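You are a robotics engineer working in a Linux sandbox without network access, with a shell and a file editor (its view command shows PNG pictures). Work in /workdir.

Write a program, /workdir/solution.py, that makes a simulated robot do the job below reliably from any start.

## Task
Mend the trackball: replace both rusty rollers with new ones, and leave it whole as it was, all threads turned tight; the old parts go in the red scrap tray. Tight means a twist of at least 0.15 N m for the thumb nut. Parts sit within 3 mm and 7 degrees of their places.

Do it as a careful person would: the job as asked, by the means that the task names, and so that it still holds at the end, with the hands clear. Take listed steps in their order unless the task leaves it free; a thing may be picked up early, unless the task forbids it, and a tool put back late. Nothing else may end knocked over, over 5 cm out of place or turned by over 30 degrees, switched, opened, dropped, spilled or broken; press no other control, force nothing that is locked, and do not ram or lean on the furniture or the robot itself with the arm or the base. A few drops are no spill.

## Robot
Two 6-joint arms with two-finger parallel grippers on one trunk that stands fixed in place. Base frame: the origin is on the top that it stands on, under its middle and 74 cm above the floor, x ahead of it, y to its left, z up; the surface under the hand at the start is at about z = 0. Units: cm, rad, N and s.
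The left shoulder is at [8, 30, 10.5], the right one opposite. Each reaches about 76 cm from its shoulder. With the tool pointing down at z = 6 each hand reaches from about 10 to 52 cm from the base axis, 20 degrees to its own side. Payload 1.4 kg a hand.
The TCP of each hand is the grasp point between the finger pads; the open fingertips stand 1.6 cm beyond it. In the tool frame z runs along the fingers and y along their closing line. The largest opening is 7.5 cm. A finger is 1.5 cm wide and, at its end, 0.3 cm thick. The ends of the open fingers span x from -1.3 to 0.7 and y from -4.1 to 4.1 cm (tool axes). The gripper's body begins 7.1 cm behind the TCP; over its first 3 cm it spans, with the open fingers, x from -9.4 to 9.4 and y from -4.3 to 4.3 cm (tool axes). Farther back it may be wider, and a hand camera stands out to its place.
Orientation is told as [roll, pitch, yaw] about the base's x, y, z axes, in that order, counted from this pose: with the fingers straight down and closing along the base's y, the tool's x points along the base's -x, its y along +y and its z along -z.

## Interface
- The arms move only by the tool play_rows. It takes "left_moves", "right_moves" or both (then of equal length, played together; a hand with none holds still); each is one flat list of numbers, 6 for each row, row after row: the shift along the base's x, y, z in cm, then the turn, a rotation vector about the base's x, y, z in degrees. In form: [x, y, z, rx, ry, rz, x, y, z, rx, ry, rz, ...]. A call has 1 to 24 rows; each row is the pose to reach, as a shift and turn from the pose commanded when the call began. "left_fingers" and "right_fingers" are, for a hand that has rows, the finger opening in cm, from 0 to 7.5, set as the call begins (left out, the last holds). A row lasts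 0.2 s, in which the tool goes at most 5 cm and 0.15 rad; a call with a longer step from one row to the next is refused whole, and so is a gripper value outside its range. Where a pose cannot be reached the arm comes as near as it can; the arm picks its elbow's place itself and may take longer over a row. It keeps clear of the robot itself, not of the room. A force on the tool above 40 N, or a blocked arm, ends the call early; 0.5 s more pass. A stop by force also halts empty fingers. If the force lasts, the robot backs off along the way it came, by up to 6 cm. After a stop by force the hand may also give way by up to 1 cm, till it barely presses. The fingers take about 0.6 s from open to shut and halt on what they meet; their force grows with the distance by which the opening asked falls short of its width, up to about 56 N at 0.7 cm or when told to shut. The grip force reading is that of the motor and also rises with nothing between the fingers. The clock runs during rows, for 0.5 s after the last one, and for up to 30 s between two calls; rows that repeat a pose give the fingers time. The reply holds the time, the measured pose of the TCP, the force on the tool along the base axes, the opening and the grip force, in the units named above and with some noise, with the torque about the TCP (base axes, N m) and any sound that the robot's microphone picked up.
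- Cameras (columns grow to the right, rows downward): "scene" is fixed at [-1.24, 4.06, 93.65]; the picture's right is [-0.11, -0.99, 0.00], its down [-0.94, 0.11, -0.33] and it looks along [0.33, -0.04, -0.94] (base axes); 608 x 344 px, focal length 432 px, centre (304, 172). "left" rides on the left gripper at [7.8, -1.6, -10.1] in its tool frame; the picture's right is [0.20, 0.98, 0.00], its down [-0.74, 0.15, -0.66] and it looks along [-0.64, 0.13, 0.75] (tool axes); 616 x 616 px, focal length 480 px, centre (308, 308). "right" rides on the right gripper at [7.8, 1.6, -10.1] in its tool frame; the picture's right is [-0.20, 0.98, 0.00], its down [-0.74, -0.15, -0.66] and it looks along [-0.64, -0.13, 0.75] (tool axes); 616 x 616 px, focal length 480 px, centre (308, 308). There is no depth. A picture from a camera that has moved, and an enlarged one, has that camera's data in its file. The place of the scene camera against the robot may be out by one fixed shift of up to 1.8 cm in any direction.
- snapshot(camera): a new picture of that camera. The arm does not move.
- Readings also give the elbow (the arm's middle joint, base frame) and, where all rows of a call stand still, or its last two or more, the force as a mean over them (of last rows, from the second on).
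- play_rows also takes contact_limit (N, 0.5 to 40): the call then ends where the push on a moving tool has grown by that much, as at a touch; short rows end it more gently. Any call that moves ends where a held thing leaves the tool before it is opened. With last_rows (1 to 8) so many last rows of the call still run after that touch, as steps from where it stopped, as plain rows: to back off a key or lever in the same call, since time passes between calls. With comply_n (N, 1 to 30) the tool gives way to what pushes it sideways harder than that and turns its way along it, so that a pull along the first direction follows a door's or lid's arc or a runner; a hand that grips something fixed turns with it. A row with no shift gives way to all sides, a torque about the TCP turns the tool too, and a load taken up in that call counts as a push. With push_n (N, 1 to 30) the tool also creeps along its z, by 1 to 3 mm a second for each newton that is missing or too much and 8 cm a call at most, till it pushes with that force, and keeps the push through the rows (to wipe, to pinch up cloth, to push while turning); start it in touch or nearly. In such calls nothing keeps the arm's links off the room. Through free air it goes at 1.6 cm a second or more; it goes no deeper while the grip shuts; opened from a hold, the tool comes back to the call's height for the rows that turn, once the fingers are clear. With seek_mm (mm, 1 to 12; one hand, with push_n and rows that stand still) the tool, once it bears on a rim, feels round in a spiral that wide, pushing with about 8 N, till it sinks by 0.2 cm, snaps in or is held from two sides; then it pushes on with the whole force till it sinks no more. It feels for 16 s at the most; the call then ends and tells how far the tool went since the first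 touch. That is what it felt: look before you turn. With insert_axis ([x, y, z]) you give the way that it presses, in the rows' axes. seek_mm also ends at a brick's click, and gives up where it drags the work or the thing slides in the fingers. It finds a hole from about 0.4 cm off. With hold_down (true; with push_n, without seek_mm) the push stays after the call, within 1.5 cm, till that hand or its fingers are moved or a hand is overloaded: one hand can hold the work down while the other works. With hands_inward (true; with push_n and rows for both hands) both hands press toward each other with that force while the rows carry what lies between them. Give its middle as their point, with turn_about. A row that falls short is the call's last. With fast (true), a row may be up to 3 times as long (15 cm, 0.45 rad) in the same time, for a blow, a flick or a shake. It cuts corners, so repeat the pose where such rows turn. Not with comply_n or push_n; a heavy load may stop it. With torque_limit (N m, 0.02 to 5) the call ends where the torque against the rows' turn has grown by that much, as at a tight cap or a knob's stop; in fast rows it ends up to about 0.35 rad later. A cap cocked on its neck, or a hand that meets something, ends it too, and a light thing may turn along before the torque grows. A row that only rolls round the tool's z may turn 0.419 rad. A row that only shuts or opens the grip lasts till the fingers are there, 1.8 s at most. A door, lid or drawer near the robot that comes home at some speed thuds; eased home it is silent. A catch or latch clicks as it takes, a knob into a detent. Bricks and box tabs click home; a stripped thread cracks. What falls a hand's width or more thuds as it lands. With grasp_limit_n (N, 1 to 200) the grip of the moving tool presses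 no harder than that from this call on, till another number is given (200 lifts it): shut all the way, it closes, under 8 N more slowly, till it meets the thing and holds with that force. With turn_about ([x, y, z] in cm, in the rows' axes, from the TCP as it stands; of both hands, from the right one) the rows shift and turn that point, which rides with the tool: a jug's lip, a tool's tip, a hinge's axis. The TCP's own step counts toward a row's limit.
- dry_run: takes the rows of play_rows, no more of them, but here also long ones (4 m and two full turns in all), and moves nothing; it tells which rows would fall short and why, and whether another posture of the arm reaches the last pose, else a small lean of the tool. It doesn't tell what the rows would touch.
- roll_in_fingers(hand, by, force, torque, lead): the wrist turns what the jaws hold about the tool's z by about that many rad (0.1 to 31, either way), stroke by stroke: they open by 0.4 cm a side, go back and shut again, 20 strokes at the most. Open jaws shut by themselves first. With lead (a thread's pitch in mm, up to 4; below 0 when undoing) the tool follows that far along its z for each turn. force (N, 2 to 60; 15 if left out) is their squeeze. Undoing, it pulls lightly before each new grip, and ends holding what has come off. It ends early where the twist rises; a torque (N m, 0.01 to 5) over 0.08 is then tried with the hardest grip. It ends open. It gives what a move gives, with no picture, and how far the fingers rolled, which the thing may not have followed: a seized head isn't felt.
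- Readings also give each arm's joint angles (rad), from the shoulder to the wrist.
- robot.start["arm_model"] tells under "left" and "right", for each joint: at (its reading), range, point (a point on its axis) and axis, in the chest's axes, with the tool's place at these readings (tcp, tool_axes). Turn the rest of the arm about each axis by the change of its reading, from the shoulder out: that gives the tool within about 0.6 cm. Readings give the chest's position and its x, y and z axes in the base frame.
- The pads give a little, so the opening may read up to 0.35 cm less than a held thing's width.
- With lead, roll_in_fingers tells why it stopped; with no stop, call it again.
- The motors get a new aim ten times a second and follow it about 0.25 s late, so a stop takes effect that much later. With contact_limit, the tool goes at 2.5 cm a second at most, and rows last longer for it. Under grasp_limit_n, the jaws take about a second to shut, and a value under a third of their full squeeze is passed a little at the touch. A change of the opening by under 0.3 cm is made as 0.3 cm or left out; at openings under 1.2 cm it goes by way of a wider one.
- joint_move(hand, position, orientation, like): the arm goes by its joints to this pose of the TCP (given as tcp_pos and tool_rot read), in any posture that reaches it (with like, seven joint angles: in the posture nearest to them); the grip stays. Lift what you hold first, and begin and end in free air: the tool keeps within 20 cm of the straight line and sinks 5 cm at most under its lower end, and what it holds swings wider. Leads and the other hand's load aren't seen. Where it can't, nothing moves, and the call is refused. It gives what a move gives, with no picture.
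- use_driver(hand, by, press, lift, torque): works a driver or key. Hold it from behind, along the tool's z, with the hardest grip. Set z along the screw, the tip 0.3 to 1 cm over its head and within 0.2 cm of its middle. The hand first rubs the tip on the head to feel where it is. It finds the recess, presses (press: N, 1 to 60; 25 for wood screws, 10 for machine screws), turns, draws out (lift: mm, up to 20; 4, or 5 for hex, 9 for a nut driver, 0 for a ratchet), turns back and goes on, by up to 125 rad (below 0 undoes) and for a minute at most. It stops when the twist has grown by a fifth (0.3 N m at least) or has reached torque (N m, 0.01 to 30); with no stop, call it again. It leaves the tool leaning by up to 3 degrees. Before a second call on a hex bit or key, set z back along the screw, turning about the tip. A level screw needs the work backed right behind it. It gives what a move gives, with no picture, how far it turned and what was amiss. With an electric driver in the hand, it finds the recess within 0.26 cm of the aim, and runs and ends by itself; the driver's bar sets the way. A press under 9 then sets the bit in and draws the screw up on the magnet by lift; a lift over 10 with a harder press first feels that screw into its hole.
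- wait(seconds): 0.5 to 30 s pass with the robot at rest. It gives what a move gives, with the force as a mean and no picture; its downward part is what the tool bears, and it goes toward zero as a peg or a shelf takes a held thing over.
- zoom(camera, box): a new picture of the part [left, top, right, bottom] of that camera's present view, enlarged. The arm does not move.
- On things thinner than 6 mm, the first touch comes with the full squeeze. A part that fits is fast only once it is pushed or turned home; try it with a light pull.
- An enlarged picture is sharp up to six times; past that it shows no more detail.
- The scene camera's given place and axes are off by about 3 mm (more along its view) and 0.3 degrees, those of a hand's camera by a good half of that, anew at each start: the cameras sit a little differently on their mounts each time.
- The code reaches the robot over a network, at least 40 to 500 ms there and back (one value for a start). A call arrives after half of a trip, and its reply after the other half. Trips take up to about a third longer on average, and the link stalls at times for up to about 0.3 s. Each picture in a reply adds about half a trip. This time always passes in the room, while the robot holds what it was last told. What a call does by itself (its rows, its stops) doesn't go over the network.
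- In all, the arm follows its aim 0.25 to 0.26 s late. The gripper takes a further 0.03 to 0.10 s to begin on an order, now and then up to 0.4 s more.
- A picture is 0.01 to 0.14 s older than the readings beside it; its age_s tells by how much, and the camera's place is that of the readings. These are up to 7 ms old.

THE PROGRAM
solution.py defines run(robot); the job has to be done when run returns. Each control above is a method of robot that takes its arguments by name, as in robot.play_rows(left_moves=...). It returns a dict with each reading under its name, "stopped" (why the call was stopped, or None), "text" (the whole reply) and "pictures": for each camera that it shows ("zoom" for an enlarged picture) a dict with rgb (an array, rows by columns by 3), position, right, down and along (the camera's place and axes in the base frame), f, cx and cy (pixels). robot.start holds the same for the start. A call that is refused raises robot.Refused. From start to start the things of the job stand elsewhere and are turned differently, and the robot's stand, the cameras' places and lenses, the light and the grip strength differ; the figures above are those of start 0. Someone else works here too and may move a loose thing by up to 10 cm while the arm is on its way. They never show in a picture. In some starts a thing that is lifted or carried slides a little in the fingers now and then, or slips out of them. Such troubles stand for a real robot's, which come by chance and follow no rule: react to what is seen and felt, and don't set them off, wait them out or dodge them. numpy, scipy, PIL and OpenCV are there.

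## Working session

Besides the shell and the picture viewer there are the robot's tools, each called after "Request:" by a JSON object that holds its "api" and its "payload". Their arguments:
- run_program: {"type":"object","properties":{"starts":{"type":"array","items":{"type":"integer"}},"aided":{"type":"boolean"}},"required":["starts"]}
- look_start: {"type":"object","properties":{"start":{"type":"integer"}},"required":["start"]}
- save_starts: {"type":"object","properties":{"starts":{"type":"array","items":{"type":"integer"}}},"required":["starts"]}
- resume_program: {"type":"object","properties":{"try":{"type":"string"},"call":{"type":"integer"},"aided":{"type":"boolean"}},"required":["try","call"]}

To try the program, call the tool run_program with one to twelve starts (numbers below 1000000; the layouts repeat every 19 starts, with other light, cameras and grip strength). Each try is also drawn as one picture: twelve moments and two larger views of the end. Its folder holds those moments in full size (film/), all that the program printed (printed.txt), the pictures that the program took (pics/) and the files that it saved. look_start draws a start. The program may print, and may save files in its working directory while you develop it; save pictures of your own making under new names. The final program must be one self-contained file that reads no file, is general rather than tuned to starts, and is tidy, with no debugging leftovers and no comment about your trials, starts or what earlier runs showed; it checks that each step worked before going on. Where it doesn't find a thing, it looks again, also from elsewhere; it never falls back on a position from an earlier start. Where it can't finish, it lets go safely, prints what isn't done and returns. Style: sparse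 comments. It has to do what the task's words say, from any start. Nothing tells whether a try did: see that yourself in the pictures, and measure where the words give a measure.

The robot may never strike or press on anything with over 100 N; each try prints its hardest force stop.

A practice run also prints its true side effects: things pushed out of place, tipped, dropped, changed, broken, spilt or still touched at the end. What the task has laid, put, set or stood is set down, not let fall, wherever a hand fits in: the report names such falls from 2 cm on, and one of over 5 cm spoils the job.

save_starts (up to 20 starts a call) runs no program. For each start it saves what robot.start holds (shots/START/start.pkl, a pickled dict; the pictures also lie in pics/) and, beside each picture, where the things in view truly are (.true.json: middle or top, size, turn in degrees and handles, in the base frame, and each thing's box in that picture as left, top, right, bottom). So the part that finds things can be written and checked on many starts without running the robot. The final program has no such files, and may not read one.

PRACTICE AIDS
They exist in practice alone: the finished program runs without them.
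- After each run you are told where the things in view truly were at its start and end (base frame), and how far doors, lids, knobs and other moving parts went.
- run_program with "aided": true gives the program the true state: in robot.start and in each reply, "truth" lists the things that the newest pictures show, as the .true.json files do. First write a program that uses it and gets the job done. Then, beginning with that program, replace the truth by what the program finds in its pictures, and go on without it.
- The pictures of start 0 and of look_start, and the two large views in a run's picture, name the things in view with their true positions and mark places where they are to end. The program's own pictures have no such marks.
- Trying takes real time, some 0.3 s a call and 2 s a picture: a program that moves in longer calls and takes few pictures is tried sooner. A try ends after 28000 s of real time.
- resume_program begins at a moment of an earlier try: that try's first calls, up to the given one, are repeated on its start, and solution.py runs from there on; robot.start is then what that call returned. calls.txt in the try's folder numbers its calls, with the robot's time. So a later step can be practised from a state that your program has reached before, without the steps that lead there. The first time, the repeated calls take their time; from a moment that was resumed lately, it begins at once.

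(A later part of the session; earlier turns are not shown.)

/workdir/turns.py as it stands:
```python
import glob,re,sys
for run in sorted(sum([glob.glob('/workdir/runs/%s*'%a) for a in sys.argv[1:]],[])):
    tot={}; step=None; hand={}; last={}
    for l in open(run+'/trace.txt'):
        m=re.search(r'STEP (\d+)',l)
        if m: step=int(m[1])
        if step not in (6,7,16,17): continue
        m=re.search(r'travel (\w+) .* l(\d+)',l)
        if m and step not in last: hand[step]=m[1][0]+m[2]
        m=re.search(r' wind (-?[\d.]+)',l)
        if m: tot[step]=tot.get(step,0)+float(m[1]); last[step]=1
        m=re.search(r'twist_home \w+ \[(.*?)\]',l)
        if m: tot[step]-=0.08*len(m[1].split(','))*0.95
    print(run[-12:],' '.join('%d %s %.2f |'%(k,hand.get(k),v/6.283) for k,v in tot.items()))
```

Request:
{"api": "run_program", "payload": {"starts": [107,108,109,111,112,113,114,115,116,117,118]}}

```text
start 107: the program ran to its end; ended at 1069 s after 731 calls; force stops 0; side effects: none; picture: runs/044_start107/film.png
truly, at the start (base frame, cm): new roller middle [20.1, -13.6, 1.8], turned -136.0 degrees; new roller middle [30.4, -27.1, 2.4], turned 155.0 degrees; ball middle [36.3, 2.6, 4.9], turned -90.0 degrees; trackball cover middle [36.3, 2.6, 5.7], turned -90.0 degrees; thumb nut middle [31.3, 7.6, 6.9], turned -90.0 degrees; thumb nut middle [41.3, -2.4, 6.9], turned -90.0 degrees; red scrap tray top [42.1, -15.5, 1.8], turned -80.0 degrees; scrap tray middle [42.1, -15.5, 2.7], turned 100.0 degrees; trackball base middle [36.3, 2.6, 4.2], turned -90.0 degrees; trackball project board middle [36.3, 2.6, 1.6], turned -90.0 degrees; trackball leaflet middle [61.3, 2.6, 13.3], turned -90.0 degrees
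truly, at the end (base frame, cm): ball middle [36.3, 2.6, 4.9], turned -91.0 degrees; trackball cover middle [36.3, 2.6, 5.7], turned -92.0 degrees; thumb nut middle [31.4, 7.7, 6.9], turned 63.0 degrees; thumb nut middle [41.2, -2.5, 6.9], turned 38.0 degrees; rusty roller middle [42.6, -18.5, 2.9], turned -170.0 degrees; rusty roller middle [41.6, -12.8, 2.9], turned -170.0 degrees; red scrap tray top [42.1, -15.5, 1.8], turned -80.0 degrees; scrap tray middle [42.1, -15.5, 2.7], turned 100.0 degrees; trackball base middle [36.3, 2.6, 4.2], turned -91.0 degrees; trackball project board middle [36.3, 2.6, 1.6], turned -90.0 degrees
end step 19 calls 731 sim 1069 wall 1982 cpu 136

start 108: the program ran to its end; ended at 1330 s after 780 calls; force stops 0; side effects: none; picture: runs/044_start108/film.png
truly, at the start (base frame, cm): new roller middle [19.4, -7.4, 1.7], turned -138.0 degrees; new roller middle [24.2, -17.9, 2.4], turned -14.0 degrees; ball middle [36.3, 7.6, 4.9], turned -90.0 degrees; trackball cover middle [36.3, 7.6, 5.7], turned -90.0 degrees; thumb nut middle [31.3, 12.6, 6.9], turned -90.0 degrees; thumb nut middle [41.3, 2.6, 6.9], turned -90.0 degrees; red scrap tray top [44.8, -15.4, 1.8], turned 90.0 degrees; scrap tray middle [44.8, -15.4, 2.7], turned -90.0 degrees; trackball base middle [36.3, 7.6, 4.2], turned -90.0 degrees; trackball project board middle [36.3, 7.6, 1.6], turned -90.0 degrees; trackball leaflet middle [61.3, 7.6, 13.3], turned -90.0 degrees
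truly, at the end (base frame, cm): new roller middle [39.6, 6.8, 3.6], turned -91.0 degrees; ball middle [36.3, 7.6, 4.9], turned -91.0 degrees; trackball cover middle [36.3, 7.5, 5.7], turned -91.0 degrees; thumb nut middle [31.3, 12.6, 6.9], turned 66.0 degrees; thumb nut middle [41.2, 2.5, 6.9], turned 7.0 degrees; rusty roller middle [44.7, -18.3, 2.9], turned 179.0 degrees; rusty roller middle [45.0, -13.1, 2.9], turned -177.0 degrees; red scrap tray top [44.8, -15.4, 1.8], turned 90.0 degrees; patch lead middle [25.5, 57.5, 0.3]; patch lead middle [25.5, 64.4, 0.3]; scrap tray middle [44.8, -15.4, 2.7], turned -90.0 degrees; trackball base middle [36.3, 7.6, 4.2], turned -91.0 degrees; trackball project board middle [36.3, 7.6, 1.6], turned -90.0 degrees
#309 Mishap: a new roller is not where it was
end step 19 calls 780 sim 1330 wall 2358 cpu 157

start 109: the program ran to its end; ended at 1105 s after 724 calls; force stops 0; side effects: none; picture: runs/044_start109/film.png
truly, at the start (base frame, cm): new roller middle [22.1, -14.0, 2.4], turned -101.0 degrees; new roller middle [31.3, -8.2, 2.4], turned 51.0 degrees; ball middle [36.3, 7.6, 4.9], turned -90.0 degrees; trackball cover middle [36.3, 7.6, 5.7], turned -90.0 degrees; thumb nut middle [31.3, 12.6, 6.9], turned -90.0 degrees; thumb nut middle [41.3, 2.6, 6.9], turned -90.0 degrees; red scrap tray top [44.8, -15.4, 1.8], turned 90.0 degrees; scrap tray middle [44.8, -15.4, 2.7], turned -90.0 degrees; trackball base middle [36.3, 7.6, 4.2], turned -90.0 degrees; trackball project board middle [36.3, 7.6, 1.6], turned -90.0 degrees; monitor plug middle [35.1, 55.3, 0.6], turned -90.0 degrees; trackball leaflet middle [62.1, 5.2, 13.3], turned -89.0 degrees; patch lead middle [25.5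, 57.5, 0.3]
truly, at the end (base frame, cm): new roller middle [39.7, 6.9, 3.6], turned -90.0 degrees; ball middle [36.4, 7.6, 4.9], turned -75.0 degrees; trackball cover middle [36.3, 7.6, 5.7], turned -90.0 degrees; thumb nut middle [31.4, 12.7, 6.9], turned 67.0 degrees; thumb nut middle [41.3, 2.6, 6.9], turned -65.0 degrees; rusty roller middle [44.7, -18.2, 2.9], turned 178.0 degrees; rusty roller middle [44.9, -12.4, 2.9], turned 179.0 degrees; red scrap tray top [44.8, -15.4, 1.8], turned 90.0 degrees; patch lead middle [25.5, 57.5, 0.3]; scrap tray middle [44.8, -15.4, 2.7], turned -90.0 degrees; trackball base middle [36.3, 7.6, 4.2], turned -90.0 degrees; trackball project board middle [36.3, 7.6, 1.6], turned -90.0 degrees
end step 19 calls 724 sim 1105 wall 2020 cpu 126

start 111: the program ran to its end; ended at 1059 s after 764 calls; force stops 0; side effects: none; picture: runs/044_start111/film.png
truly, at the start (base frame, cm): new roller middle [19.8, -6.8, 1.8], turned 150.0 degrees; new roller middle [32.2, -28.9, 2.4], turned -41.0 degrees; ball middle [36.3, -2.4, 4.9], turned -90.0 degrees; trackball cover middle [36.3, -2.4, 5.7], turned -90.0 degrees; thumb nut middle [31.3, 2.6, 6.9], turned -90.0 degrees; thumb nut middle [41.3, -7.4, 6.9], turned -90.0 degrees; red scrap tray top [43.9, -24.8, 1.8], turned -77.0 degrees; scrap tray middle [43.9, -24.8, 2.7], turned 103.0 degrees; trackball base middle [36.3, -2.4, 4.2], turned -90.0 degrees; trackball project board middle [36.3, -2.4, 1.6], turned -90.0 degrees; trackball leaflet middle [62.2, -2.0, 13.3], turned -90.0 degrees
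truly, at the end (base frame, cm): new roller middle [39.6, -3.1, 3.6], turned -90.0 degrees; ball middle [36.3, -2.4, 4.9], turned -104.0 degrees; trackball cover middle [36.2, -2.4, 5.7], turned -90.0 degrees; thumb nut middle [31.3, 2.6, 6.9], turned 96.0 degrees; thumb nut middle [41.2, -7.5, 6.9], turned 30.0 degrees; rusty roller middle [43.1, -21.1, 2.9], turned -174.0 degrees; rusty roller middle [44.6, -28.0, 2.9], turned -167.0 degrees; red scrap tray top [43.9, -25.0, 1.8], turned -77.0 degrees; scrap tray middle [43.9, -25.0, 2.7], turned 103.0 degrees; trackball base middle [36.2, -2.4, 4.2], turned -90.0 degrees; trackball project board middle [36.3, -2.4, 1.6], turned -90.0 degrees
#631 Mishap: a thumb nut is not where it was
end step 19 calls 764 sim 1059 wall 2037 cpu 142

start 112: the program ran to its end; ended at 1124 s after 722 calls; force stops 0; side effects: none; picture: runs/044_start112/film.png
truly, at the start (base frame, cm): new roller middle [24.7, 2.1, 2.4], turned 42.0 degrees; new roller middle [40.7, -1.6, 2.4], turned 180.0 degrees; ball middle [36.3, 7.6, 4.9], turned -90.0 degrees; trackball cover middle [36.3, 7.6, 5.7], turned -90.0 degrees; thumb nut middle [31.3, 12.6, 6.9], turned -90.0 degrees; thumb nut middle [41.3, 2.6, 6.9], turned -90.0 degrees; red scrap tray top [44.8, -15.4, 1.8], turned 90.0 degrees; scrap tray middle [44.8, -15.4, 2.7], turned -90.0 degrees; trackball base middle [36.3, 7.6, 4.2], turned -90.0 degrees; trackball project board middle [36.3, 7.6, 1.6], turned -90.0 degrees; trackball leaflet middle [61.3, 7.6, 13.3], turned -90.0 degrees; monitor plug middle [35.1, 59.5, 0.6], turned -90.0 degrees; patch lead middle [25.5, 57.5, 0.3]; phono plug middle [34.8, 62.3, 0.6], turned -90.0 degrees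; phono plug middle [34.8, 66.5, 0.6], turned -90.0 degrees; patch lead middle [25.5, 64.4, 0.3]
truly, at the end (base frame, cm): new roller middle [39.7, 6.9, 3.6], turned -90.0 degrees; ball middle [36.4, 7.6, 4.9], turned -44.0 degrees; trackball cover middle [36.3, 7.6, 5.7], turned -89.0 degrees; thumb nut middle [31.3, 12.6, 6.9], turned 66.0 degrees; thumb nut middle [41.3, 2.6, 6.9], turned 32.0 degrees; rusty roller middle [44.7, -18.1, 2.9], turned 178.0 degrees; rusty roller middle [44.8, -13.3, 2.9], turned -178.0 degrees; red scrap tray top [44.8, -15.4, 1.8], turned 90.0 degrees; patch lead middle [25.5, 64.4, 0.3]; scrap tray middle [44.8, -15.4, 2.7], turned -90.0 degrees; trackball base middle [36.3, 7.6, 4.2], turned -90.0 degrees; trackball project board middle [36.3, 7.6, 1.6], turned -90.0 degrees
#593 Mishap: no hand can get at a thumb nut
end step 19 calls 722 sim 1124 wall 2019 cpu 132

start 113: the program ran to its end; ended at 1628 s after 896 calls; force stops 0; side effects: none; picture: runs/044_start113/film.png
truly, at the start (base frame, cm): new roller middle [17.6, 7.0, 2.2], turned 168.0 degrees; new roller middle [32.4, -3.0, 2.4], turned -4.0 degrees; ball middle [31.3, 7.6, 4.9], turned -90.0 degrees; trackball cover middle [31.3, 7.6, 5.7], turned -90.0 degrees; thumb nut middle [26.3, 12.6, 6.9], turned -90.0 degrees; thumb nut middle [36.3, 2.6, 6.9], turned -90.0 degrees; red scrap tray top [29.8, -21.6, 1.8], turned 179.0 degrees; scrap tray middle [29.8, -21.6, 2.7], turned -1.0 degrees; trackball base middle [31.3, 7.6, 4.2], turned -90.0 degrees; trackball project board middle [31.3, 7.6, 1.6], turned -90.0 degrees; trackball leaflet middle [56.7, 9.8, 13.3], turned -91.0 degrees
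truly, at the end (base frame, cm): new roller middle [30.5, 10.9, 3.6], turned -180.0 degrees; new roller middle [34.6, 6.9, 3.6], turned -90.0 degrees; ball middle [31.3, 7.6, 4.9], turned -88.0 degrees; trackball cover middle [31.3, 7.6, 5.7], turned -90.0 degrees; thumb nut middle [36.3, 2.6, 6.9], turned 76.0 degrees; rusty roller middle [32.7, -23.8, 2.9], turned -180.0 degrees; rusty roller middle [26.8, -20.2, 2.9], turned 179.0 degrees; red scrap tray top [29.8, -21.7, 1.8], turned 178.0 degrees; scrap tray middle [29.8, -21.7, 2.7], turned -2.0 degrees; trackball base middle [31.3, 7.6, 4.2], turned -90.0 degrees; trackball project board middle [31.3, 7.6, 1.6], turned -90.0 degrees; trackball leaflet middle [56.7, 9.8, 13.3], turned -91.0 degrees
#42 Mishap: a new roller is not where it was
#73 Mishap: a new roller is not where it was
#82 Mishap: a new roller is not where it was
#104 Mishap: a new roller is not where it was
#135 Mishap: a new roller is not where it was
#162 Mishap: a new roller is not where it was
end step 19 calls 896 sim 1628 wall 2692 cpu 363

start 114: the program ran to its end; ended at 1187 s after 856 calls; force stops 0; side effects: none; picture: runs/044_start114/film.png
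truly, at the start (base frame, cm): new roller middle [26.2, 14.1, 2.4], turned 5.0 degrees; new roller middle [34.4, -24.6, 2.4], turned -56.0 degrees; ball middle [36.3, 2.6, 4.9], turned -90.0 degrees; trackball cover middle [36.3, 2.6, 5.7], turned -90.0 degrees; thumb nut middle [31.3, 7.6, 6.9], turned -90.0 degrees; thumb nut middle [41.3, -2.4, 6.9], turned -90.0 degrees; red scrap tray top [22.2, -24.5, 1.8], turned 132.0 degrees; scrap tray middle [22.2, -24.5, 2.7], turned -48.0 degrees; trackball base middle [36.3, 2.6, 4.2], turned -90.0 degrees; trackball project board middle [36.3, 2.6, 1.6], turned -90.0 degrees; patch lead middle [25.5, 52.5, 0.3]; phono plug middle [34.8, 57.3, 0.6], turned -90.0 degrees; trackball leaflet middle [61.3, 2.6, 13.3], turned -90.0 degrees; phono plug middle [34.8, 61.5, 0.6], turned -90.0 degrees; patch lead middle [25.5, 59.4, 0.3]
truly, at the end (base frame, cm): new roller middle [35.7, 6.0, 3.6], turned 178.0 degrees; ball middle [36.3, 2.6, 4.9], turned -93.0 degrees; trackball cover middle [36.3, 2.6, 5.7], turned -92.0 degrees; thumb nut middle [31.4, 7.7, 6.9], turned 65.0 degrees; thumb nut middle [41.2, -2.5, 6.9], turned 61.0 degrees; rusty roller middle [24.5, -27.3, 2.9], turned -134.0 degrees; rusty roller middle [23.4, -23.9, 2.9], turned -139.0 degrees; red scrap tray top [22.4, -24.7, 1.8], turned 132.0 degrees; scrap tray middle [22.4, -24.7, 2.7], turned -48.0 degrees; patch lead middle [25.5, 52.5, 0.3]; trackball base middle [36.3, 2.6, 4.2], turned -91.0 degrees; trackball project board middle [36.3, 2.6, 1.6], turned -90.0 degrees
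#365 Mishap: a new roller does not sit right
end step 19 calls 856 sim 1187 wall 2184 cpu 138

start 115: the program ran to its end; ended at 2605 s after 1565 calls; force stops 0; side effects: none; picture: runs/044_start115/film.png
truly, at the start (base frame, cm): new roller middle [21.3, -19.5, 2.5], turned -147.0 degrees; new roller middle [19.0, 0.2, 2.4], turned -11.0 degrees; ball middle [31.3, 7.6, 4.9], turned -90.0 degrees; trackball cover middle [31.3, 7.6, 5.7], turned -90.0 degrees; thumb nut middle [26.3, 12.6, 6.9], turned -90.0 degrees; thumb nut middle [36.3, 2.6, 6.9], turned -90.0 degrees; red scrap tray top [39.8, -15.4, 1.8], turned 90.0 degrees; scrap tray middle [39.8, -15.4, 2.7], turned -90.0 degrees; trackball base middle [31.3, 7.6, 4.2], turned -90.0 degrees; trackball project board middle [31.3, 7.6, 1.6], turned -90.0 degrees; trackball leaflet middle [57.1, 9.7, 13.3], turned -90.0 degrees; monitor plug middle [30.1, 59.5, 0.6], turned -90.0 degrees; patch lead middle [20.5, 57.5, 0.3]; phono plug middle [29.8, 62.3, 0.6], turned -90.0 degrees; phono plug middle [29.8, 66.5, 0.6], turned -90.0 degrees; patch lead middle [20.5, 64.4, 0.3]
truly, at the end (base frame, cm): new roller middle [34.7, 6.9, 3.6], turned -91.0 degrees; ball middle [31.3, 7.6, 4.9], turned -42.0 degrees; trackball cover middle [31.3, 7.6, 5.7], turned -90.0 degrees; thumb nut middle [26.3, 12.6, 6.9], turned 59.0 degrees; thumb nut middle [36.3, 2.6, 7.4], turned -59.0 degrees; rusty roller middle [39.9, -18.3, 2.9], turned 180.0 degrees; rusty roller middle [40.1, -12.5, 2.8], turned -180.0 degrees; red scrap tray top [39.8, -15.4, 1.8], turned 90.0 degrees; scrap tray middle [39.8, -15.4, 2.7], turned -90.0 degrees; patch lead middle [20.5, 64.4, 0.3];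 phono plug middle [29.8, 66.5, 0.6], turned -90.0 degrees; trackball base middle [31.3, 7.6, 4.2], turned -90.0 degrees; trackball project board middle [31.3, 7.6, 1.6], turned -90.0 degrees; trackball leaflet middle [57.1, 9.7, 13.3], turned -90.0 degrees
#730 Mishap: a nut does not run down its thread
#832 Mishap: a nut does not run down its thread
#943 Mishap: a nut does not run down its thread
#1058 Mishap: a nut does not run down its thread
#1063 Mishap: a nut is not on its stud
#1216 Mishap: a nut does not catch its thread
#1427 Mishap: a nut does not run down its thread
#1562 Mishap: a nut does not run down its thread
GAVE UP turning the nuts on tight
end step 17 calls 1565 sim 2605 wall 3878 cpu 212

start 116: the program ran to its end; ended at 990 s after 660 calls; force stops 0; side effects: none; picture: runs/044_start116/film.png
truly, at the start (base frame, cm): new roller middle [41.2, 2.3, 2.4], turned 99.0 degrees; new roller middle [9.3, -5.4, 1.1], turned -143.0 degrees; ball middle [31.3, 7.6, 4.9], turned -90.0 degrees; trackball cover middle [31.3, 7.6, 5.7], turned -90.0 degrees; thumb nut middle [26.3, 12.6, 6.9], turned -90.0 degrees; thumb nut middle [36.3, 2.6, 6.9], turned -90.0 degrees; red scrap tray top [39.8, -15.4, 1.8], turned 90.0 degrees; scrap tray middle [39.8, -15.4, 2.7], turned -90.0 degrees; trackball base middle [31.3, 7.6, 4.2], turned -90.0 degrees; trackball project board middle [31.3, 7.6, 1.6], turned -90.0 degrees; trackball leaflet middle [56.8, 6.5, 13.3], turned -91.0 degrees
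truly, at the end (base frame, cm): new roller middle [30.6, 10.9, 3.6], turned -180.0 degrees; new roller middle [34.6, 7.0, 3.6], turned -90.0 degrees; ball middle [31.3, 7.6, 4.9], turned -90.0 degrees; trackball cover middle [31.3, 7.6, 5.7], turned -90.0 degrees; thumb nut middle [26.3, 12.6, 6.9], turned 73.0 degrees; thumb nut middle [36.3, 2.6, 6.9], turned 62.0 degrees; rusty roller middle [39.9, -18.4, 2.9], turned 180.0 degrees; rusty roller middle [38.6, -12.7, 2.9], turned -89.0 degrees; red scrap tray top [39.8, -15.4, 1.8], turned 90.0 degrees; scrap tray middle [39.8, -15.4, 2.7], turned -90.0 degrees; trackball base middle [31.3, 7.6, 4.2], turned -90.0 degrees; trackball project board middle [31.3, 7.6, 1.6], turned -90.0 degrees
end step 19 calls 660 sim 990 wall 1934 cpu 136

start 117: the program ran to its end; ended at 1890 s after 1424 calls; force stops 0; side effects: none; picture: runs/044_start117/film.png
truly, at the start (base frame, cm): new roller middle [23.8, 1.6, 2.4], turned 78.0 degrees; new roller middle [25.5, -26.7, 2.4], turned -58.0 degrees; ball middle [36.3, 2.6, 4.9], turned -90.0 degrees; trackball cover middle [36.3, 2.6, 5.7], turned -90.0 degrees; thumb nut middle [31.3, 7.6, 6.9], turned -90.0 degrees; thumb nut middle [41.3, -2.4, 6.9], turned -90.0 degrees; red scrap tray top [44.8, -20.4, 1.8], turned 90.0 degrees; scrap tray middle [44.8, -20.4, 2.7], turned -90.0 degrees; monitor plug middle [35.1, 54.5, 0.6], turned -90.0 degrees; trackball base middle [36.3, 2.6, 4.2], turned -90.0 degrees; trackball project board middle [36.3, 2.6, 1.6], turned -90.0 degrees; patch lead middle [25.5, 52.5, 0.3]; phono plug middle [34.8, 57.3, 0.6], turned -90.0 degrees; trackball leaflet middle [62.4, 3.5, 13.3], turned -91.0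 degrees; phono plug middle [34.8, 61.5, 0.6], turned -90.0 degrees; patch lead middle [25.5, 59.4, 0.3]
truly, at the end (base frame, cm): new roller middle [35.6, 5.9, 3.6], turned 180.0 degrees; ball middle [36.3, 2.6, 4.9], turned -41.0 degrees; trackball cover middle [36.3, 2.5, 5.7], turned -91.0 degrees; thumb nut middle [31.3, 7.6, 6.9], turned 75.0 degrees; thumb nut middle [41.2, -2.5, 6.9], turned -148.0 degrees; rusty roller middle [44.7, -23.3, 2.9], turned 180.0 degrees; rusty roller middle [44.6, -17.3, 2.9], turned 178.0 degrees; red scrap tray top [44.8, -20.4, 1.8], turned 90.0 degrees; patch lead middle [25.5, 59.4, 0.3]; scrap tray middle [44.8, -20.4, 2.7], turned -90.0 degrees; trackball base middle [36.3, 2.6, 4.2], turned -91.0 degrees; trackball project board middle [36.3, 2.6, 1.6], turned -90.0 degrees
#806 Mishap: a nut does not run down its thread
#811 Mishap: a nut is not on its stud
#973 Mishap: a nut does not run down its thread
#978 Mishap: a nut is not on its stud
#983 Mishap: a thumb nut is not where it was
#1194 Mishap: a nut does not run down its thread
#1199 Mishap: a nut is not on its stud
end step 19 calls 1424 sim 1890 wall 3197 cpu 257

start 118: the program ran to its end; ended at 928 s after 699 calls; force stops 0; side effects: none; picture: runs/044_start118/film.png
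truly, at the start (base frame, cm): new roller middle [17.3, -8.7, 2.4], turned -104.0 degrees; new roller middle [29.4, -2.6, 2.4], turned -148.0 degrees; ball middle [31.3, 7.6, 4.9], turned -90.0 degrees; trackball cover middle [31.3, 7.6, 5.7], turned -90.0 degrees; thumb nut middle [26.3, 12.6, 6.9], turned -90.0 degrees; thumb nut middle [36.3, 2.6, 6.9], turned -90.0 degrees; red scrap tray top [38.2, -14.6, 1.8], turned 99.0 degrees; scrap tray middle [38.2, -14.6, 2.7], turned -81.0 degrees; trackball base middle [31.3, 7.6, 4.2], turned -90.0 degrees; trackball project board middle [31.3, 7.6, 1.6], turned -90.0 degrees; trackball leaflet middle [57.0, 8.5, 13.3], turned -90.0 degrees; patch lead middle [20.5, 57.5, 0.3]; phono plug middle [29.8, 66.5, 0.6], turned -90.0 degrees; patch lead middle [20.5, 64.4, 0.3]
truly, at the end (base frame, cm): new roller middle [34.7, 6.9, 3.6], turned -90.0 degrees; ball middle [31.4, 7.6, 4.9], turned -90.0 degrees; trackball cover middle [31.3, 7.6, 5.7], turned -91.0 degrees; thumb nut middle [26.4, 12.6, 6.9], turned 70.0 degrees; thumb nut middle [36.3, 2.5, 6.9], turned 124.0 degrees; rusty roller middle [38.7, -18.2, 2.9], turned -169.0 degrees; rusty roller middle [37.9, -11.7, 2.9], turned -173.0 degrees; red scrap tray top [38.2, -14.8, 1.8], turned 99.0 degrees; scrap tray middle [38.2, -14.8, 2.7], turned -81.0 degrees; trackball base middle [31.3, 7.6, 4.2], turned -91.0 degrees; trackball project board middle [31.3, 7.6, 1.6], turned -90.0 degrees; trackball leaflet middle [57.0, 8.5, 13.3], turned -90.0 degrees
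end step 19 calls 699 sim 928 wall 1755 cpu 120
```

```bash
cd /workdir && python turns.py 044; echo; for s in 112 115 117; do echo "== $s"; grep -n "thumb nut\|MISHAP\|STEP" runs/044_start$s/trace.txt | grep -v "load " | cut -c1-135 | sed -n '1,200p' | awk '/STEP 6/{p=1} p' | grep -v "STEP \(8\|9\|1[0-5]\) " | head -42; done
```

```text
044_start107 6 r6 6.03 | 7 l0 6.02 | 16 l1 -5.64 | 17 r9 -5.64 |
044_start108 6 l6 6.03 | 7 l0 6.03 | 16 l1 -5.64 | 17 l10 -5.77 |
044_start109 6 l8 5.71 | 7 l1 6.02 | 16 l1 -5.60 | 17 l13 -5.63 |
044_start111 6 r6 6.04 | 7 r3 6.03 | 16 l1 -5.65 | 17 r10 -5.61 |
044_start112 6 l7 6.03 | 7 l0 6.02 | 16 l1 -5.60 | 17 l9 -5.65 |
044_start113 6 l1 6.03 | 7 l0 6.04 | 16 l1 -5.60 | 17 l1 -5.63 |
044_start114 6 r6 6.03 | 7 l1 6.04 | 16 l1 -6.25 | 17 r9 -5.64 |
044_start115 6 l2 6.03 | 7 l0 6.03 | 16 l1 -5.65 | 17 l1 0.76 |
044_start116 6 l0 6.02 | 7 l0 6.04 | 16 l1 -5.63 | 17 l1 -5.64 |
044_start117 6 r8 5.77 | 7 l0 6.03 | 16 l0 -5.59 | 17 r10 -4.98 |
044_start118 6 r6 6.04 | 7 l0 6.04 | 16 l0 -5.62 | 17 l3 -5.59 |

== 112
43:#32 STEP 6 taking the nuts off
89:#118   locate thumb nut 0.72/1.00 [-0.05 0.20 -0.03 0.5 0.3 0.0] (-8.06 -11.79 1.39 y0)  case 0.68/56[-0.04 0.05 -0.10 0.2 0.1 0.0] 
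91:#118 STEP 7 taking the nuts off
136:#189   locate thumb nut 0.74/1.00 [-0.03 0.11 0.01 1.2 0.1 0.0] (-12.02 6.09 1.40 y0)  case 0.77/51[0.01 -0.01 0.01 -0.0 -0.0 0.0] 
288:#480 STEP 16 turning the nuts on tight
290:#482   locate thumb nut 0.75/1.00 [0.03 -0.07 -0.02 1.0 0.5 -0.0] (-11.99 6.00 1.39 y-0)  case 0.58/222[0.03 0.09 0.01 0.0 -0.0 0.1
292:#484   locate thumb nut 0.76/1.00 [-0.02 -0.00 -0.01 0.9 0.6 0.0] (-12.00 5.99 1.39 y0)  case 0.65/101[0.03 -0.02 0.03 -0.1 -0.1 -0
294:#489   locate thumb nut 0.76/1.00 [-0.01 0.01 -0.00 0.8 0.1 -0.0] (-12.01 5.98 1.39 y-0)  case 0.69/43[0.00 -0.02 0.01 -0.0 -0.0 -0
344:#583 STEP 17 turning the nuts on tight
346:#585   locate thumb nut 0.73/1.00 [1.06 -0.36 0.23 1.7 2.5 0.0] (-6.99 -12.16 1.41 y0)  case 0.74/63[0.04 0.16 -0.05 0.2 0.1 0.1] a
348:#587   spot thumb nut ('0.56/0.50', '(4.04 -23.48 3.32 y-180)') 1.5s
349:#587   locate thumb nut 0.56/0.50 [11.03 -11.32 1.91 -0.0 177.4 -1.1] (4.04 -23.48 3.32 y-180)  case 0.63/51[-0.04 -0.10 0.03 -0.1 
353:#591   spot thumb nut ('0.76/1.00', '(0.36 -15.39 1.41 y-0)') 2.9s
354:#591   locate thumb nut 0.76/1.00 [-3.68 8.09 -1.91 -0.0 -176.3 2.3] (0.38 -15.37 1.40 y-0)  case - ar 0.65/195[0.16 0.13 0.09 0.1 
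356:#593   locate thumb nut 0.79/1.00 [-0.17 0.03 0.00 -0.4 0.1 0.0] (0.21 -15.33 1.40 y0)  case 0.67/293[-0.17 -0.10 -0.02 -0.0 0.0 -0
357:#593 MISHAP Mishap: no hand can get at a thumb nut
361:#597   locate thumb nut 0.73/1.00 [-0.04 -0.01 -0.00 0.9 0.6 -0.0] (0.19 -15.35 1.39 y-0)  case - ar 0.65/224[0.03 0.14 -0.09 0.1 0
363:#599   locate thumb nut 0.73/1.00 [-0.00 0.02 0.01 0.7 0.3 -0.0] (0.19 -15.35 1.39 y-0)  case - ar 0.64/183[-0.11 -0.05 -0.04 0.0 0
365:#603   locate thumb nut 0.72/1.00 [-0.00 0.01 0.01 0.9 -0.0 -0.0] (0.19 -15.35 1.39 y-0)  case - ar 0.66/147[0.03 0.03 -0.05 0.1 0.
415:#715 STEP 18 checking the scrap tray
420:#718 STEP 19 checking the scrap tray
== 115
44:#33 STEP 6 taking the nuts off
90:#110   locate thumb nut 0.73/1.00 [-0.07 0.05 -0.01 0.7 0.5 0.0] (-4.07 -11.95 1.39 y0)  case 0.72/57[-0.01 0.02 -0.00 0.0 0.0 -0.1]
92:#110 STEP 7 taking the nuts off
137:#183   locate thumb nut 0.67/1.00 [-0.23 0.15 -0.10 0.5 1.1 0.0] (-6.26 12.16 1.38 y0)  case 0.54/121[-0.02 -0.00 0.00 -0.0 0.0 -0.
289:#453 STEP 16 turning the nuts on tight
291:#455   locate thumb nut 0.67/1.00 [-0.01 -0.04 0.00 0.5 0.7 -0.0] (-6.27 12.11 1.39 y-0)  case 0.42/171[-0.02 -0.01 0.06 -0.1 -0.1 
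293:#457   locate thumb nut 0.68/1.00 [-0.03 -0.09 0.01 0.5 1.2 0.0] (-6.28 12.01 1.39 y-0)  case 0.37/77[0.04 0.01 0.03 -0.0 -0.1 0.1]
295:#461   locate thumb nut 0.65/1.00 [-0.03 0.10 -0.04 0.7 1.2 -0.0] (-6.31 12.10 1.38 y-0)  case 0.49/60[0.03 0.07 -0.01 0.1 0.0 0.1]
346:#563 STEP 17 turning the nuts on tight
348:#565   locate thumb nut 0.68/1.00 [0.05 -0.06 -0.05 0.8 1.5 0.0] (-4.01 -12.01 1.38 y0)  case 0.50/85[0.14 0.17 -0.05 0.2 -0.0 0.0]
350:#568   locate thumb nut 0.72/1.00 [0.02 -0.00 -0.04 1.2 0.7 -0.0] (-4.00 -12.01 1.38 y0)  case 0.65/50[-0.01 0.01 -0.01 0.0 0.0 0.1
352:#574   locate thumb nut 0.70/1.00 [-0.02 0.01 -0.04 1.1 0.9 -0.0] (-4.02 -11.99 1.37 y0)  case - ar 0.55/167[0.05 0.10 -0.04 0.2 0.
419:#730 MISHAP Mishap: a nut does not run down its thread
474:#832 MISHAP Mishap: a nut does not run down its thread
529:#943 MISHAP Mishap: a nut does not run down its thread
584:#1058 MISHAP Mishap: a nut does not run down its thread
588:#1063   spot thumb nut ('0.65/0.40', '(4.92 -7.83 1.32 y0)') 2.1s
589:#1063   locate thumb nut 0.65/0.40 [-0.08 -2.83 -5.78 -1.5 -0.5 0.0] (4.89 -7.77 1.40 y0)  case 0.75/103[-0.00 -0.00 -0.00 0.0 -0.0
591:#1063 MISHAP Mishap: a nut is not on its stud
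595:#1067   locate thumb nut None None (4.89 -7.77 1.40 y0)  case 0.63/142[-0.03 0.05 -0.07 0.1 0.1 -0.1] ar 0.68/53[-0.00 0.01 0.03 -0
597:#1069   locate thumb nut None None (4.89 -7.77 1.40 y0)  case 0.57/123[-0.09 -0.09 0.00 -0.0 0.0 -0.2] ar -
599:#1077   locate thumb nut None None (4.89 -7.77 1.40 y0)  case 0.60/104[0.01 -0.04 -0.02 -0.0 -0.0 -0.1] ar -
651:#1216 MISHAP Mishap: a nut does not catch its thread
660:#1225   spot thumb nut ('0.66/0.81', '(2.23 -12.36 2.44 y-180)') 2.0s
664:#1229   locate thumb nut 0.69/0.81 [-0.06 -0.04 0.05 1.3 -0.1 0.0] (2.12 -12.44 2.60 y-180)  case 0.64/165[0.10 -0.08 0.16 0.2 -0.2
666:#1231   locate thumb nut 0.73/0.95 [-0.01 -0.04 -0.01 -0.3 0.2 0.0] (2.12 -12.48 2.59 y-180)  case 0.69/282[0.05 -0.03 0.13 0.2 -0.
668:#1234   locate thumb nut 0.74/0.99 [0.03 0.02 0.00 -0.3 0.0 0.0] (2.15 -12.46 2.59 y-180)  case 0.66/208[0.10 0.01 0.10 0.1 -0.2 -0
670:#1237   locate thumb nut 0.69/0.84 [-0.03 0.05 -0.02 0.1 0.8 -0.0] (2.12 -12.43 2.58 y-180)  case 0.76/176[0.06 0.00 0.04 0.0 -0.0 
677:#1252   locate thumb nut 0.69/1.00 [0.38 0.19 -0.11 8.0 9.4 -0.5] (-3.03 -30.31 2.62 y128)  case - ar 0.74/112[0.25 0.03 0.05 0.1 -
679:#1254   locate thumb nut 0.78/0.95 [0.06 -0.05 -0.04 -1.1 -1.2 0.4] (-3.00 -30.33 2.59 y-32)  case - ar -
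681:#1256   locate thumb nut 0.73/0.94 [0.01 0.01 -0.02 -0.6 -0.7 0.8] (-3.03 -30.28 2.58 y-32)  case - ar -
683:#1258   locate thumb nut 0.66/0.94 [0.06 -0.08 -0.01 -0.6 -0.7 -0.6] (-2.99 -30.31 2.58 y-24)  case - ar -
690:#1269   spot thumb nut ('0.71/1.00', '(-3.46 -29.75 1.45 y0)') 3.7s
691:#1269   locate thumb nut 0.71/1.00 [0.08 0.08 -0.46 -53.1 -11.2 151.3] (-3.43 -29.77 1.41 y0)  case - ar 0.66/104[0.18 0.02 0.00 0.
693:#1271   locate thumb nut 0.74/1.00 [-0.08 -0.01 0.05 0.0 0.9 0.0] (-3.46 -29.78 1.42 y0)  case - ar 0.69/127[-0.07 0.09 0.11 0.2 -0
695:#1275   locate thumb nut 0.72/1.00 [-0.04 -0.00 0.07 -0.6 1.1 0.0] (-3.44 -29.77 1.42 y0)  case - ar 0.72/104[0.05 -0.00 0.08 0.0 -
697:#1278   locate thumb nut 0.70/1.00 [-0.07 -0.03 0.06 -0.7 0.8 0.0] (-3.45 -29.78 1.42 y0)  case - ar 0.71/81[-0.04 0.06 -0.02 0.1 0
764:#1427 MISHAP Mishap: a nut does not run down its thread
819:#1562 MISHAP Mishap: a nut does not run down its thread
== 117
43:#30 STEP 6 taking the nuts off
98:#134   locate thumb nut 0.73/1.00 [0.01 -0.01 0.01 -0.2 1.0 0.0] (0.04 -12.01 1.39 y-0)  case 0.55/137[-0.05 -0.02 0.07 0.0 -0.0 0.1
100:#134 STEP 7 taking the nuts off
146:#211   locate thumb nut 0.67/1.00 [-0.12 0.24 -0.02 0.4 0.9 0.0] (-6.12 12.24 1.39 y0)  case 0.57/86[0.02 -0.02 0.06 -0.1 -0.1 -0.1
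298:#502 STEP 16 turning the nuts on tight
300:#504   locate thumb nut 0.66/1.00 [-0.01 0.02 -0.05 0.5 1.2 0.0] (-6.15 12.25 1.39 y0)  case 0.56/205[-0.04 -0.06 0.01 -0.0 0.0 -0.
302:#509   locate thumb nut 0.69/1.00 [-0.00 -0.05 -0.04 0.2 1.3 0.0] (-6.15 12.21 1.38 y0)  case 0.70/71[0.04 -0.02 0.02 -0.0 -0.1 -0.
304:#511   locate thumb nut 0.65/1.00 [0.01 -0.02 -0.07 0.5 1.0 -0.0] (-6.17 12.20 1.37 y0)  case - ar -
354:#618 STEP 17 turning the nuts on tight
357:#621   locate thumb nut 0.75/1.00 [-0.05 0.01 0.02 -0.4 0.9 0.0] (0.01 -11.99 1.40 y0)  case 0.57/181[-0.02 -0.03 0.14 0.1 -0.2 -0.
359:#628   locate thumb nut 0.75/1.00 [-0.01 -0.00 -0.00 0.0 1.1 -0.0] (0.02 -11.99 1.39 y-0)  case 0.56/111[0.05 -0.05 0.05 0.0 -0.1 0
361:#632   locate thumb nut 0.73/1.00 [-0.01 -0.02 0.00 -0.6 0.7 0.0] (0.03 -12.00 1.38 y0)  case 0.51/81[-0.01 0.02 0.05 0.0 -0.1 0.1]
428:#806 MISHAP Mishap: a nut does not run down its thread
432:#811   locate thumb nut 0.75/1.00 [-1.39 -1.11 -0.64 1.0 0.7 0.0] (3.60 -6.14 6.28 y-0)  case 0.65/252[-0.01 0.00 0.00 -0.0 -0.0 -0
434:#811 MISHAP Mishap: a nut is not on its stud
438:#815   locate thumb nut 0.83/1.00 [0.02 -0.03 0.03 -0.8 -0.3 0.0] (3.62 -6.15 6.30 y0)  case 0.68/447[0.14 -0.11 0.05 0.0 -0.1 -0.3
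440:#817   locate thumb nut 0.78/1.00 [0.01 -0.03 0.02 -1.0 -0.2 0.0] (3.62 -6.16 6.29 y0)  case 0.64/395[0.01 -0.03 0.03 0.0 -0.0 -0.1
442:#821   locate thumb nut 0.78/1.00 [0.00 -0.03 -0.01 -0.7 0.5 -0.0] (3.64 -6.17 6.28 y0)  case 0.61/353[-0.07 -0.00 0.02 -0.0 0.1 0.
508:#973 MISHAP Mishap: a nut does not run down its thread
512:#978   spot thumb nut ('0.58/1.00', '(5.01 6.69 6.81 y-0)') 2.9s
513:#978   locate thumb nut 0.54/1.00 [0.12 11.71 1.45 0.0 -175.5 1.4] (5.12 6.71 8.34 y180)  case 0.70/251[-0.00 -0.00 -0.00 0.0 -0.0 
515:#978 MISHAP Mishap: a nut is not on its stud
520:#983   spot thumb nut None 2.3s
521:#983   locate thumb nut None None (5.12 6.71 8.34 y180)  case 0.58/115[-0.00 0.11 -0.03 0.1 0.0 -0.6] ar 0.74/132[0.00 -0.00 0.00 0
522:#983 MISHAP Mishap: a thumb nut is not where it was
528:#988   spot thumb nut None 2.5s
531:#990   spot thumb nut None 2.9s
534:#992   spot thumb nut ('0.75/0.63', '(8.40 -4.60 1.35 y-0)') 2.7s
538:#996   locate thumb nut 0.86/0.28 [0.23 0.08 0.07 -0.4 1.2 0.0] (8.64 -4.51 1.40 y0)  case - ar 0.83/57[0.18 -0.02 0.18 0.0 -0.3 0.
540:#998   locate thumb nut None None (8.64 -4.51 1.40 y0)  case 0.69/416[-0.03 -0.03 0.04 0.1 0.0 -0.3] ar 0.65/103[-0.02 -0.02 0.02 -
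542:#1000   locate thumb nut 0.86/0.30 [-0.24 -0.09 -0.08 -0.1 0.1 0.0] (8.36 -4.59 1.39 y0)  case 0.72/106[-0.06 0.07 -0.04 0.0 0.1 -0
544:#1002   locate thumb nut 0.78/0.45 [0.04 -0.00 0.01 -0.2 -0.0 0.0] (8.40 -4.59 1.40 y0)  case 0.71/176[0.02 -0.09 0.08 0.0 -0.1 -0.
546:#1004   locate thumb nut 0.73/0.96 [0.01 -0.02 0.02 -0.1 0.8 -0.0] (8.43 -4.59 1.40 y0)  case 0.66/330[-0.01 0.02 0.02 0.1 0.0 -0.1
548:#1006   locate thumb nut None None (8.43 -4.59 1.40 y0)  case 0.71/84[-0.03 0.05 0.01 0.1 0.0 -0.0] ar -
550:#1009   locate thumb nut None None (8.43 -4.59 1.40 y0)  case 0.67/85[-0.02 0.03 0.14 0.1 -0.1 -0.0] ar -
552:#1012   locate thumb nut None None (8.43 -4.59 1.40 y0)  case 0.71/58[-0.05 0.04 0.04 0.0 0.0 0.0] ar -
618:#1194 MISHAP Mishap: a nut does not run down its thread
622:#1199   spot thumb nut ('0.72/0.63', '(9.88 -4.37 2.55 y180)') 3.7s
623:#1199   locate thumb nut 0.72/0.63 [4.88 0.63 -4.33 -0.0 180.0 0.4] (9.85 -4.39 2.59 y180)  case 0.69/240[0.01 -0.00 -0.00 0.0 -0.0
625:#1199 MISHAP Mishap: a nut is not on its stud
629:#1203   locate thumb nut 0.78/1.00 [0.09 -0.17 0.01 -0.1 0.2 0.0] (9.93 -4.56 2.61 y180)  case 0.58/263[-0.09 -0.17 0.05 -0.1 0.0 -
631:#1207   locate thumb nut 0.80/1.00 [0.02 -0.04 0.03 -0.4 0.1 0.0] (9.96 -4.56 2.62 y-180)  case 0.70/190[0.05 -0.08 0.06 -0.0 -0.1 
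```

```bash
cd /workdir && cut -c1-150 runs/044_start113/trace.txt | grep "spot new\|locate new\|MISHAP\|STEP" | grep -v None | head -60
```

```text
#0 STEP 0 making ready
#2 STEP 1 finding the trackball
#10 STEP 2 finding the tray and the new rollers
#17   spot new roller ('0.69/0.98', '(0.40 -10.59 2.34 y176)') 2.0s
#34   spot new roller ('0.60/0.99', '(5.99 -5.28 6.45 y-29)') 1.9s
#34 STEP 3 finding the tray and the new rollers
#37 STEP 4 finding the tray and the new rollers
#39   locate new roller 0.74/0.97 [0.01 0.03 -0.01 0.1 0.7 -0.2] (0.39 -10.58 2.36 y176)  case 0.63/314[0.11 0.02 -0.00 0.0 -0.0 -0.2] ar 0.65/231[-0.
#39 STEP 5 finding the tray and the new rollers
#42 MISHAP Mishap: a new roller is not where it was
#60   spot new roller ('0.52/0.94', '(6.17 -4.30 6.29 y38)') 2.0s
#67   spot new roller ('0.56/0.97', '(5.53 -5.91 6.43 y-47)') 2.2s
#71   spot new roller ('0.77/0.48', '(14.39 -4.62 4.00 y144)') 1.7s
#73 MISHAP Mishap: a new roller is not where it was
#80   spot new roller ('0.65/0.57', '(18.01 -6.20 2.29 y-0)') 2.5s
#82 MISHAP Mishap: a new roller is not where it was
#89   spot new roller ('0.55/0.50', '(18.86 -15.12 3.01 y29)') 2.0s
#100   spot new roller ('0.52/0.93', '(5.82 -4.64 6.58 y38)') 1.6s
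#104 MISHAP Mishap: a new roller is not where it was
#111   spot new roller ('0.55/0.48', '(18.06 -14.70 2.11 y-1)') 1.8s
#122   spot new roller ('0.52/0.95', '(5.81 -4.66 6.61 y39)') 2.3s
#129   spot new roller ('0.55/0.92', '(5.64 -5.98 6.33 y-48)') 2.8s
#133   spot new roller ('0.73/0.66', '(14.17 -4.39 4.10 y147)') 2.6s
#135 MISHAP Mishap: a new roller is not where it was
#160   spot new roller ('0.64/0.99', '(5.95 -5.25 6.49 y-29)') 2.4s
#162 MISHAP Mishap: a new roller is not where it was
#180   spot new roller ('0.50/0.91', '(6.10 -4.32 6.32 y38)') 2.4s
#187   spot new roller ('0.52/0.94', '(5.60 -5.95 6.42 y-48)') 2.5s
#193   spot new roller ('0.69/0.94', '(-12.76 -1.11 1.76 y-11)') 3.8s
#195   locate new roller 0.70/0.98 [-0.11 0.17 0.15 0.0 0.2 -0.1] (-12.87 -0.94 1.91 y-12)  case 0.67/296[-0.03 0.02 0.00 0.1 0.0 -0.2] ar 0.65/355[-0
#195 STEP 6 taking the nuts off
#268 STEP 7 taking the nuts off
#341 STEP 8 taking the cover off
#365 STEP 9 taking the ball out
#397 STEP 10 scrapping the rusty rollers
#423 STEP 11 scrapping the rusty rollers
#445 STEP 12 fitting the new rollers
#448   locate new roller 0.76/0.90 [0.01 -0.06 -0.02 -0.0 -0.4 -0.2] (0.39 -10.64 2.37 y176)  case 0.67/334[0.01 0.11 -0.01 0.1 0.0 0.1] ar 0.61/158[0
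#450   locate new roller 0.77/0.90 [0.00 0.00 -0.02 -0.0 -0.2 -0.1] (0.38 -10.64 2.37 y175)  case 0.65/227[0.05 0.08 0.04 0.0 -0.0 0.1] ar 0.60/143[0.
#453   locate new roller 0.78/0.91 [0.01 0.00 -0.01 -0.0 -0.1 -0.0] (0.38 -10.64 2.37 y175)  case 0.65/181[0.02 -0.02 0.05 -0.1 -0.1 -0.0] ar 0.60/128
#469   locate new roller 0.79/0.97 [0.02 -0.23 0.08 -0.1 0.1 0.9] (-11.99 -8.26 2.43 y70)  case 0.67/45[-0.03 0.03 -0.03 0.1 0.1 0.0] ar 0.69/200[-0.0
#472   locate new roller 0.72/1.00 [0.05 -0.04 -0.03 0.2 -0.1 0.2] (-11.93 -8.29 2.39 y70)  case 0.70/361[0.01 -0.11 -0.06 -0.2 0.0 0.0] ar 0.63/169[0
#475   locate new roller 0.75/1.00 [0.01 0.02 -0.00 -0.0 -0.0 -0.1] (-11.92 -8.27 2.38 y70)  case 0.71/143[-0.02 -0.00 -0.04 -0.0 0.1 0.0] ar 0.64/144
#478   locate new roller 0.74/1.00 [0.00 0.00 -0.00 -0.0 0.0 -0.1] (-11.92 -8.27 2.38 y70)  case 0.67/70[-0.03 -0.01 -0.04 -0.1 0.1 0.0] ar 0.66/131[-
#510   locate new roller 0.75/0.97 [-0.09 0.01 -0.04 0.2 -0.0 0.1] (3.35 0.00 3.60 y90) seated case 0.73/234[0.03 0.01 -0.00 0.0 0.0 0.1]
#510 STEP 13 fitting the new rollers
#512   locate new roller 0.71/1.00 [-0.12 0.11 0.31 0.5 2.2 -0.3] (-12.99 -0.83 2.22 y-12)  case 0.64/219[0.03 0.02 -0.17 -0.2 0.1 0.0] ar 0.66/65[0.0
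#516   locate new roller 0.71/1.00 [0.00 0.01 0.04 0.1 0.4 0.2] (-12.99 -0.82 2.26 y-12)  case 0.67/102[-0.05 0.03 -0.04 -0.0 0.1 0.1] ar 0.65/65[0.02
#518   locate new roller 0.69/1.00 [-0.03 -0.02 0.07 0.2 1.1 0.7] (-13.02 -0.84 2.33 y-11)  case 0.65/47[-0.01 0.01 0.01 0.0 0.0 0.0] ar 0.69/58[-0.01
#532   locate new roller 0.68/1.00 [0.04 0.09 0.15 -0.6 1.4 0.7] (-11.98 -5.85 2.42 y25)  case 0.56/78[0.03 0.02 0.02 0.1 -0.0 -0.0] ar 0.72/44[0.02 0
#534   locate new roller 0.72/1.00 [0.05 0.05 -0.05 0.1 -0.2 -0.2] (-11.93 -5.80 2.37 y25)  case 0.66/378[-0.10 -0.02 -0.06 -0.1 0.1 0.1] ar 0.69/102[
#536   locate new roller 0.76/1.00 [-0.02 -0.01 0.00 0.0 -0.1 -0.0] (-11.95 -5.81 2.38 y25)  case 0.73/158[0.02 -0.02 0.04 0.0 -0.0 -0.1] ar 0.76/48[-
#541   locate new roller 0.78/1.00 [-0.03 -0.03 0.03 0.0 -0.0 -0.0] (-11.98 -5.84 2.41 y25)  case 0.70/61[0.00 -0.03 -0.05 -0.1 0.0 -0.0] ar 0.79/40[-
#575   locate new roller 0.75/0.95 [0.00 0.00 -0.02 0.0 -0.2 0.0] (0.00 3.35 3.60 y0) seated case 0.75/230[0.00 -0.00 0.01 0.0 0.0 -0.0]
#575 STEP 14 putting the ball back
#604 STEP 15 putting the cover back
#646 STEP 16 turning the nuts on tight
#748 STEP 17 turning the nuts on tight
#888 STEP 18 checking the scrap tray
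#892 STEP 19 checking the scrap tray
```

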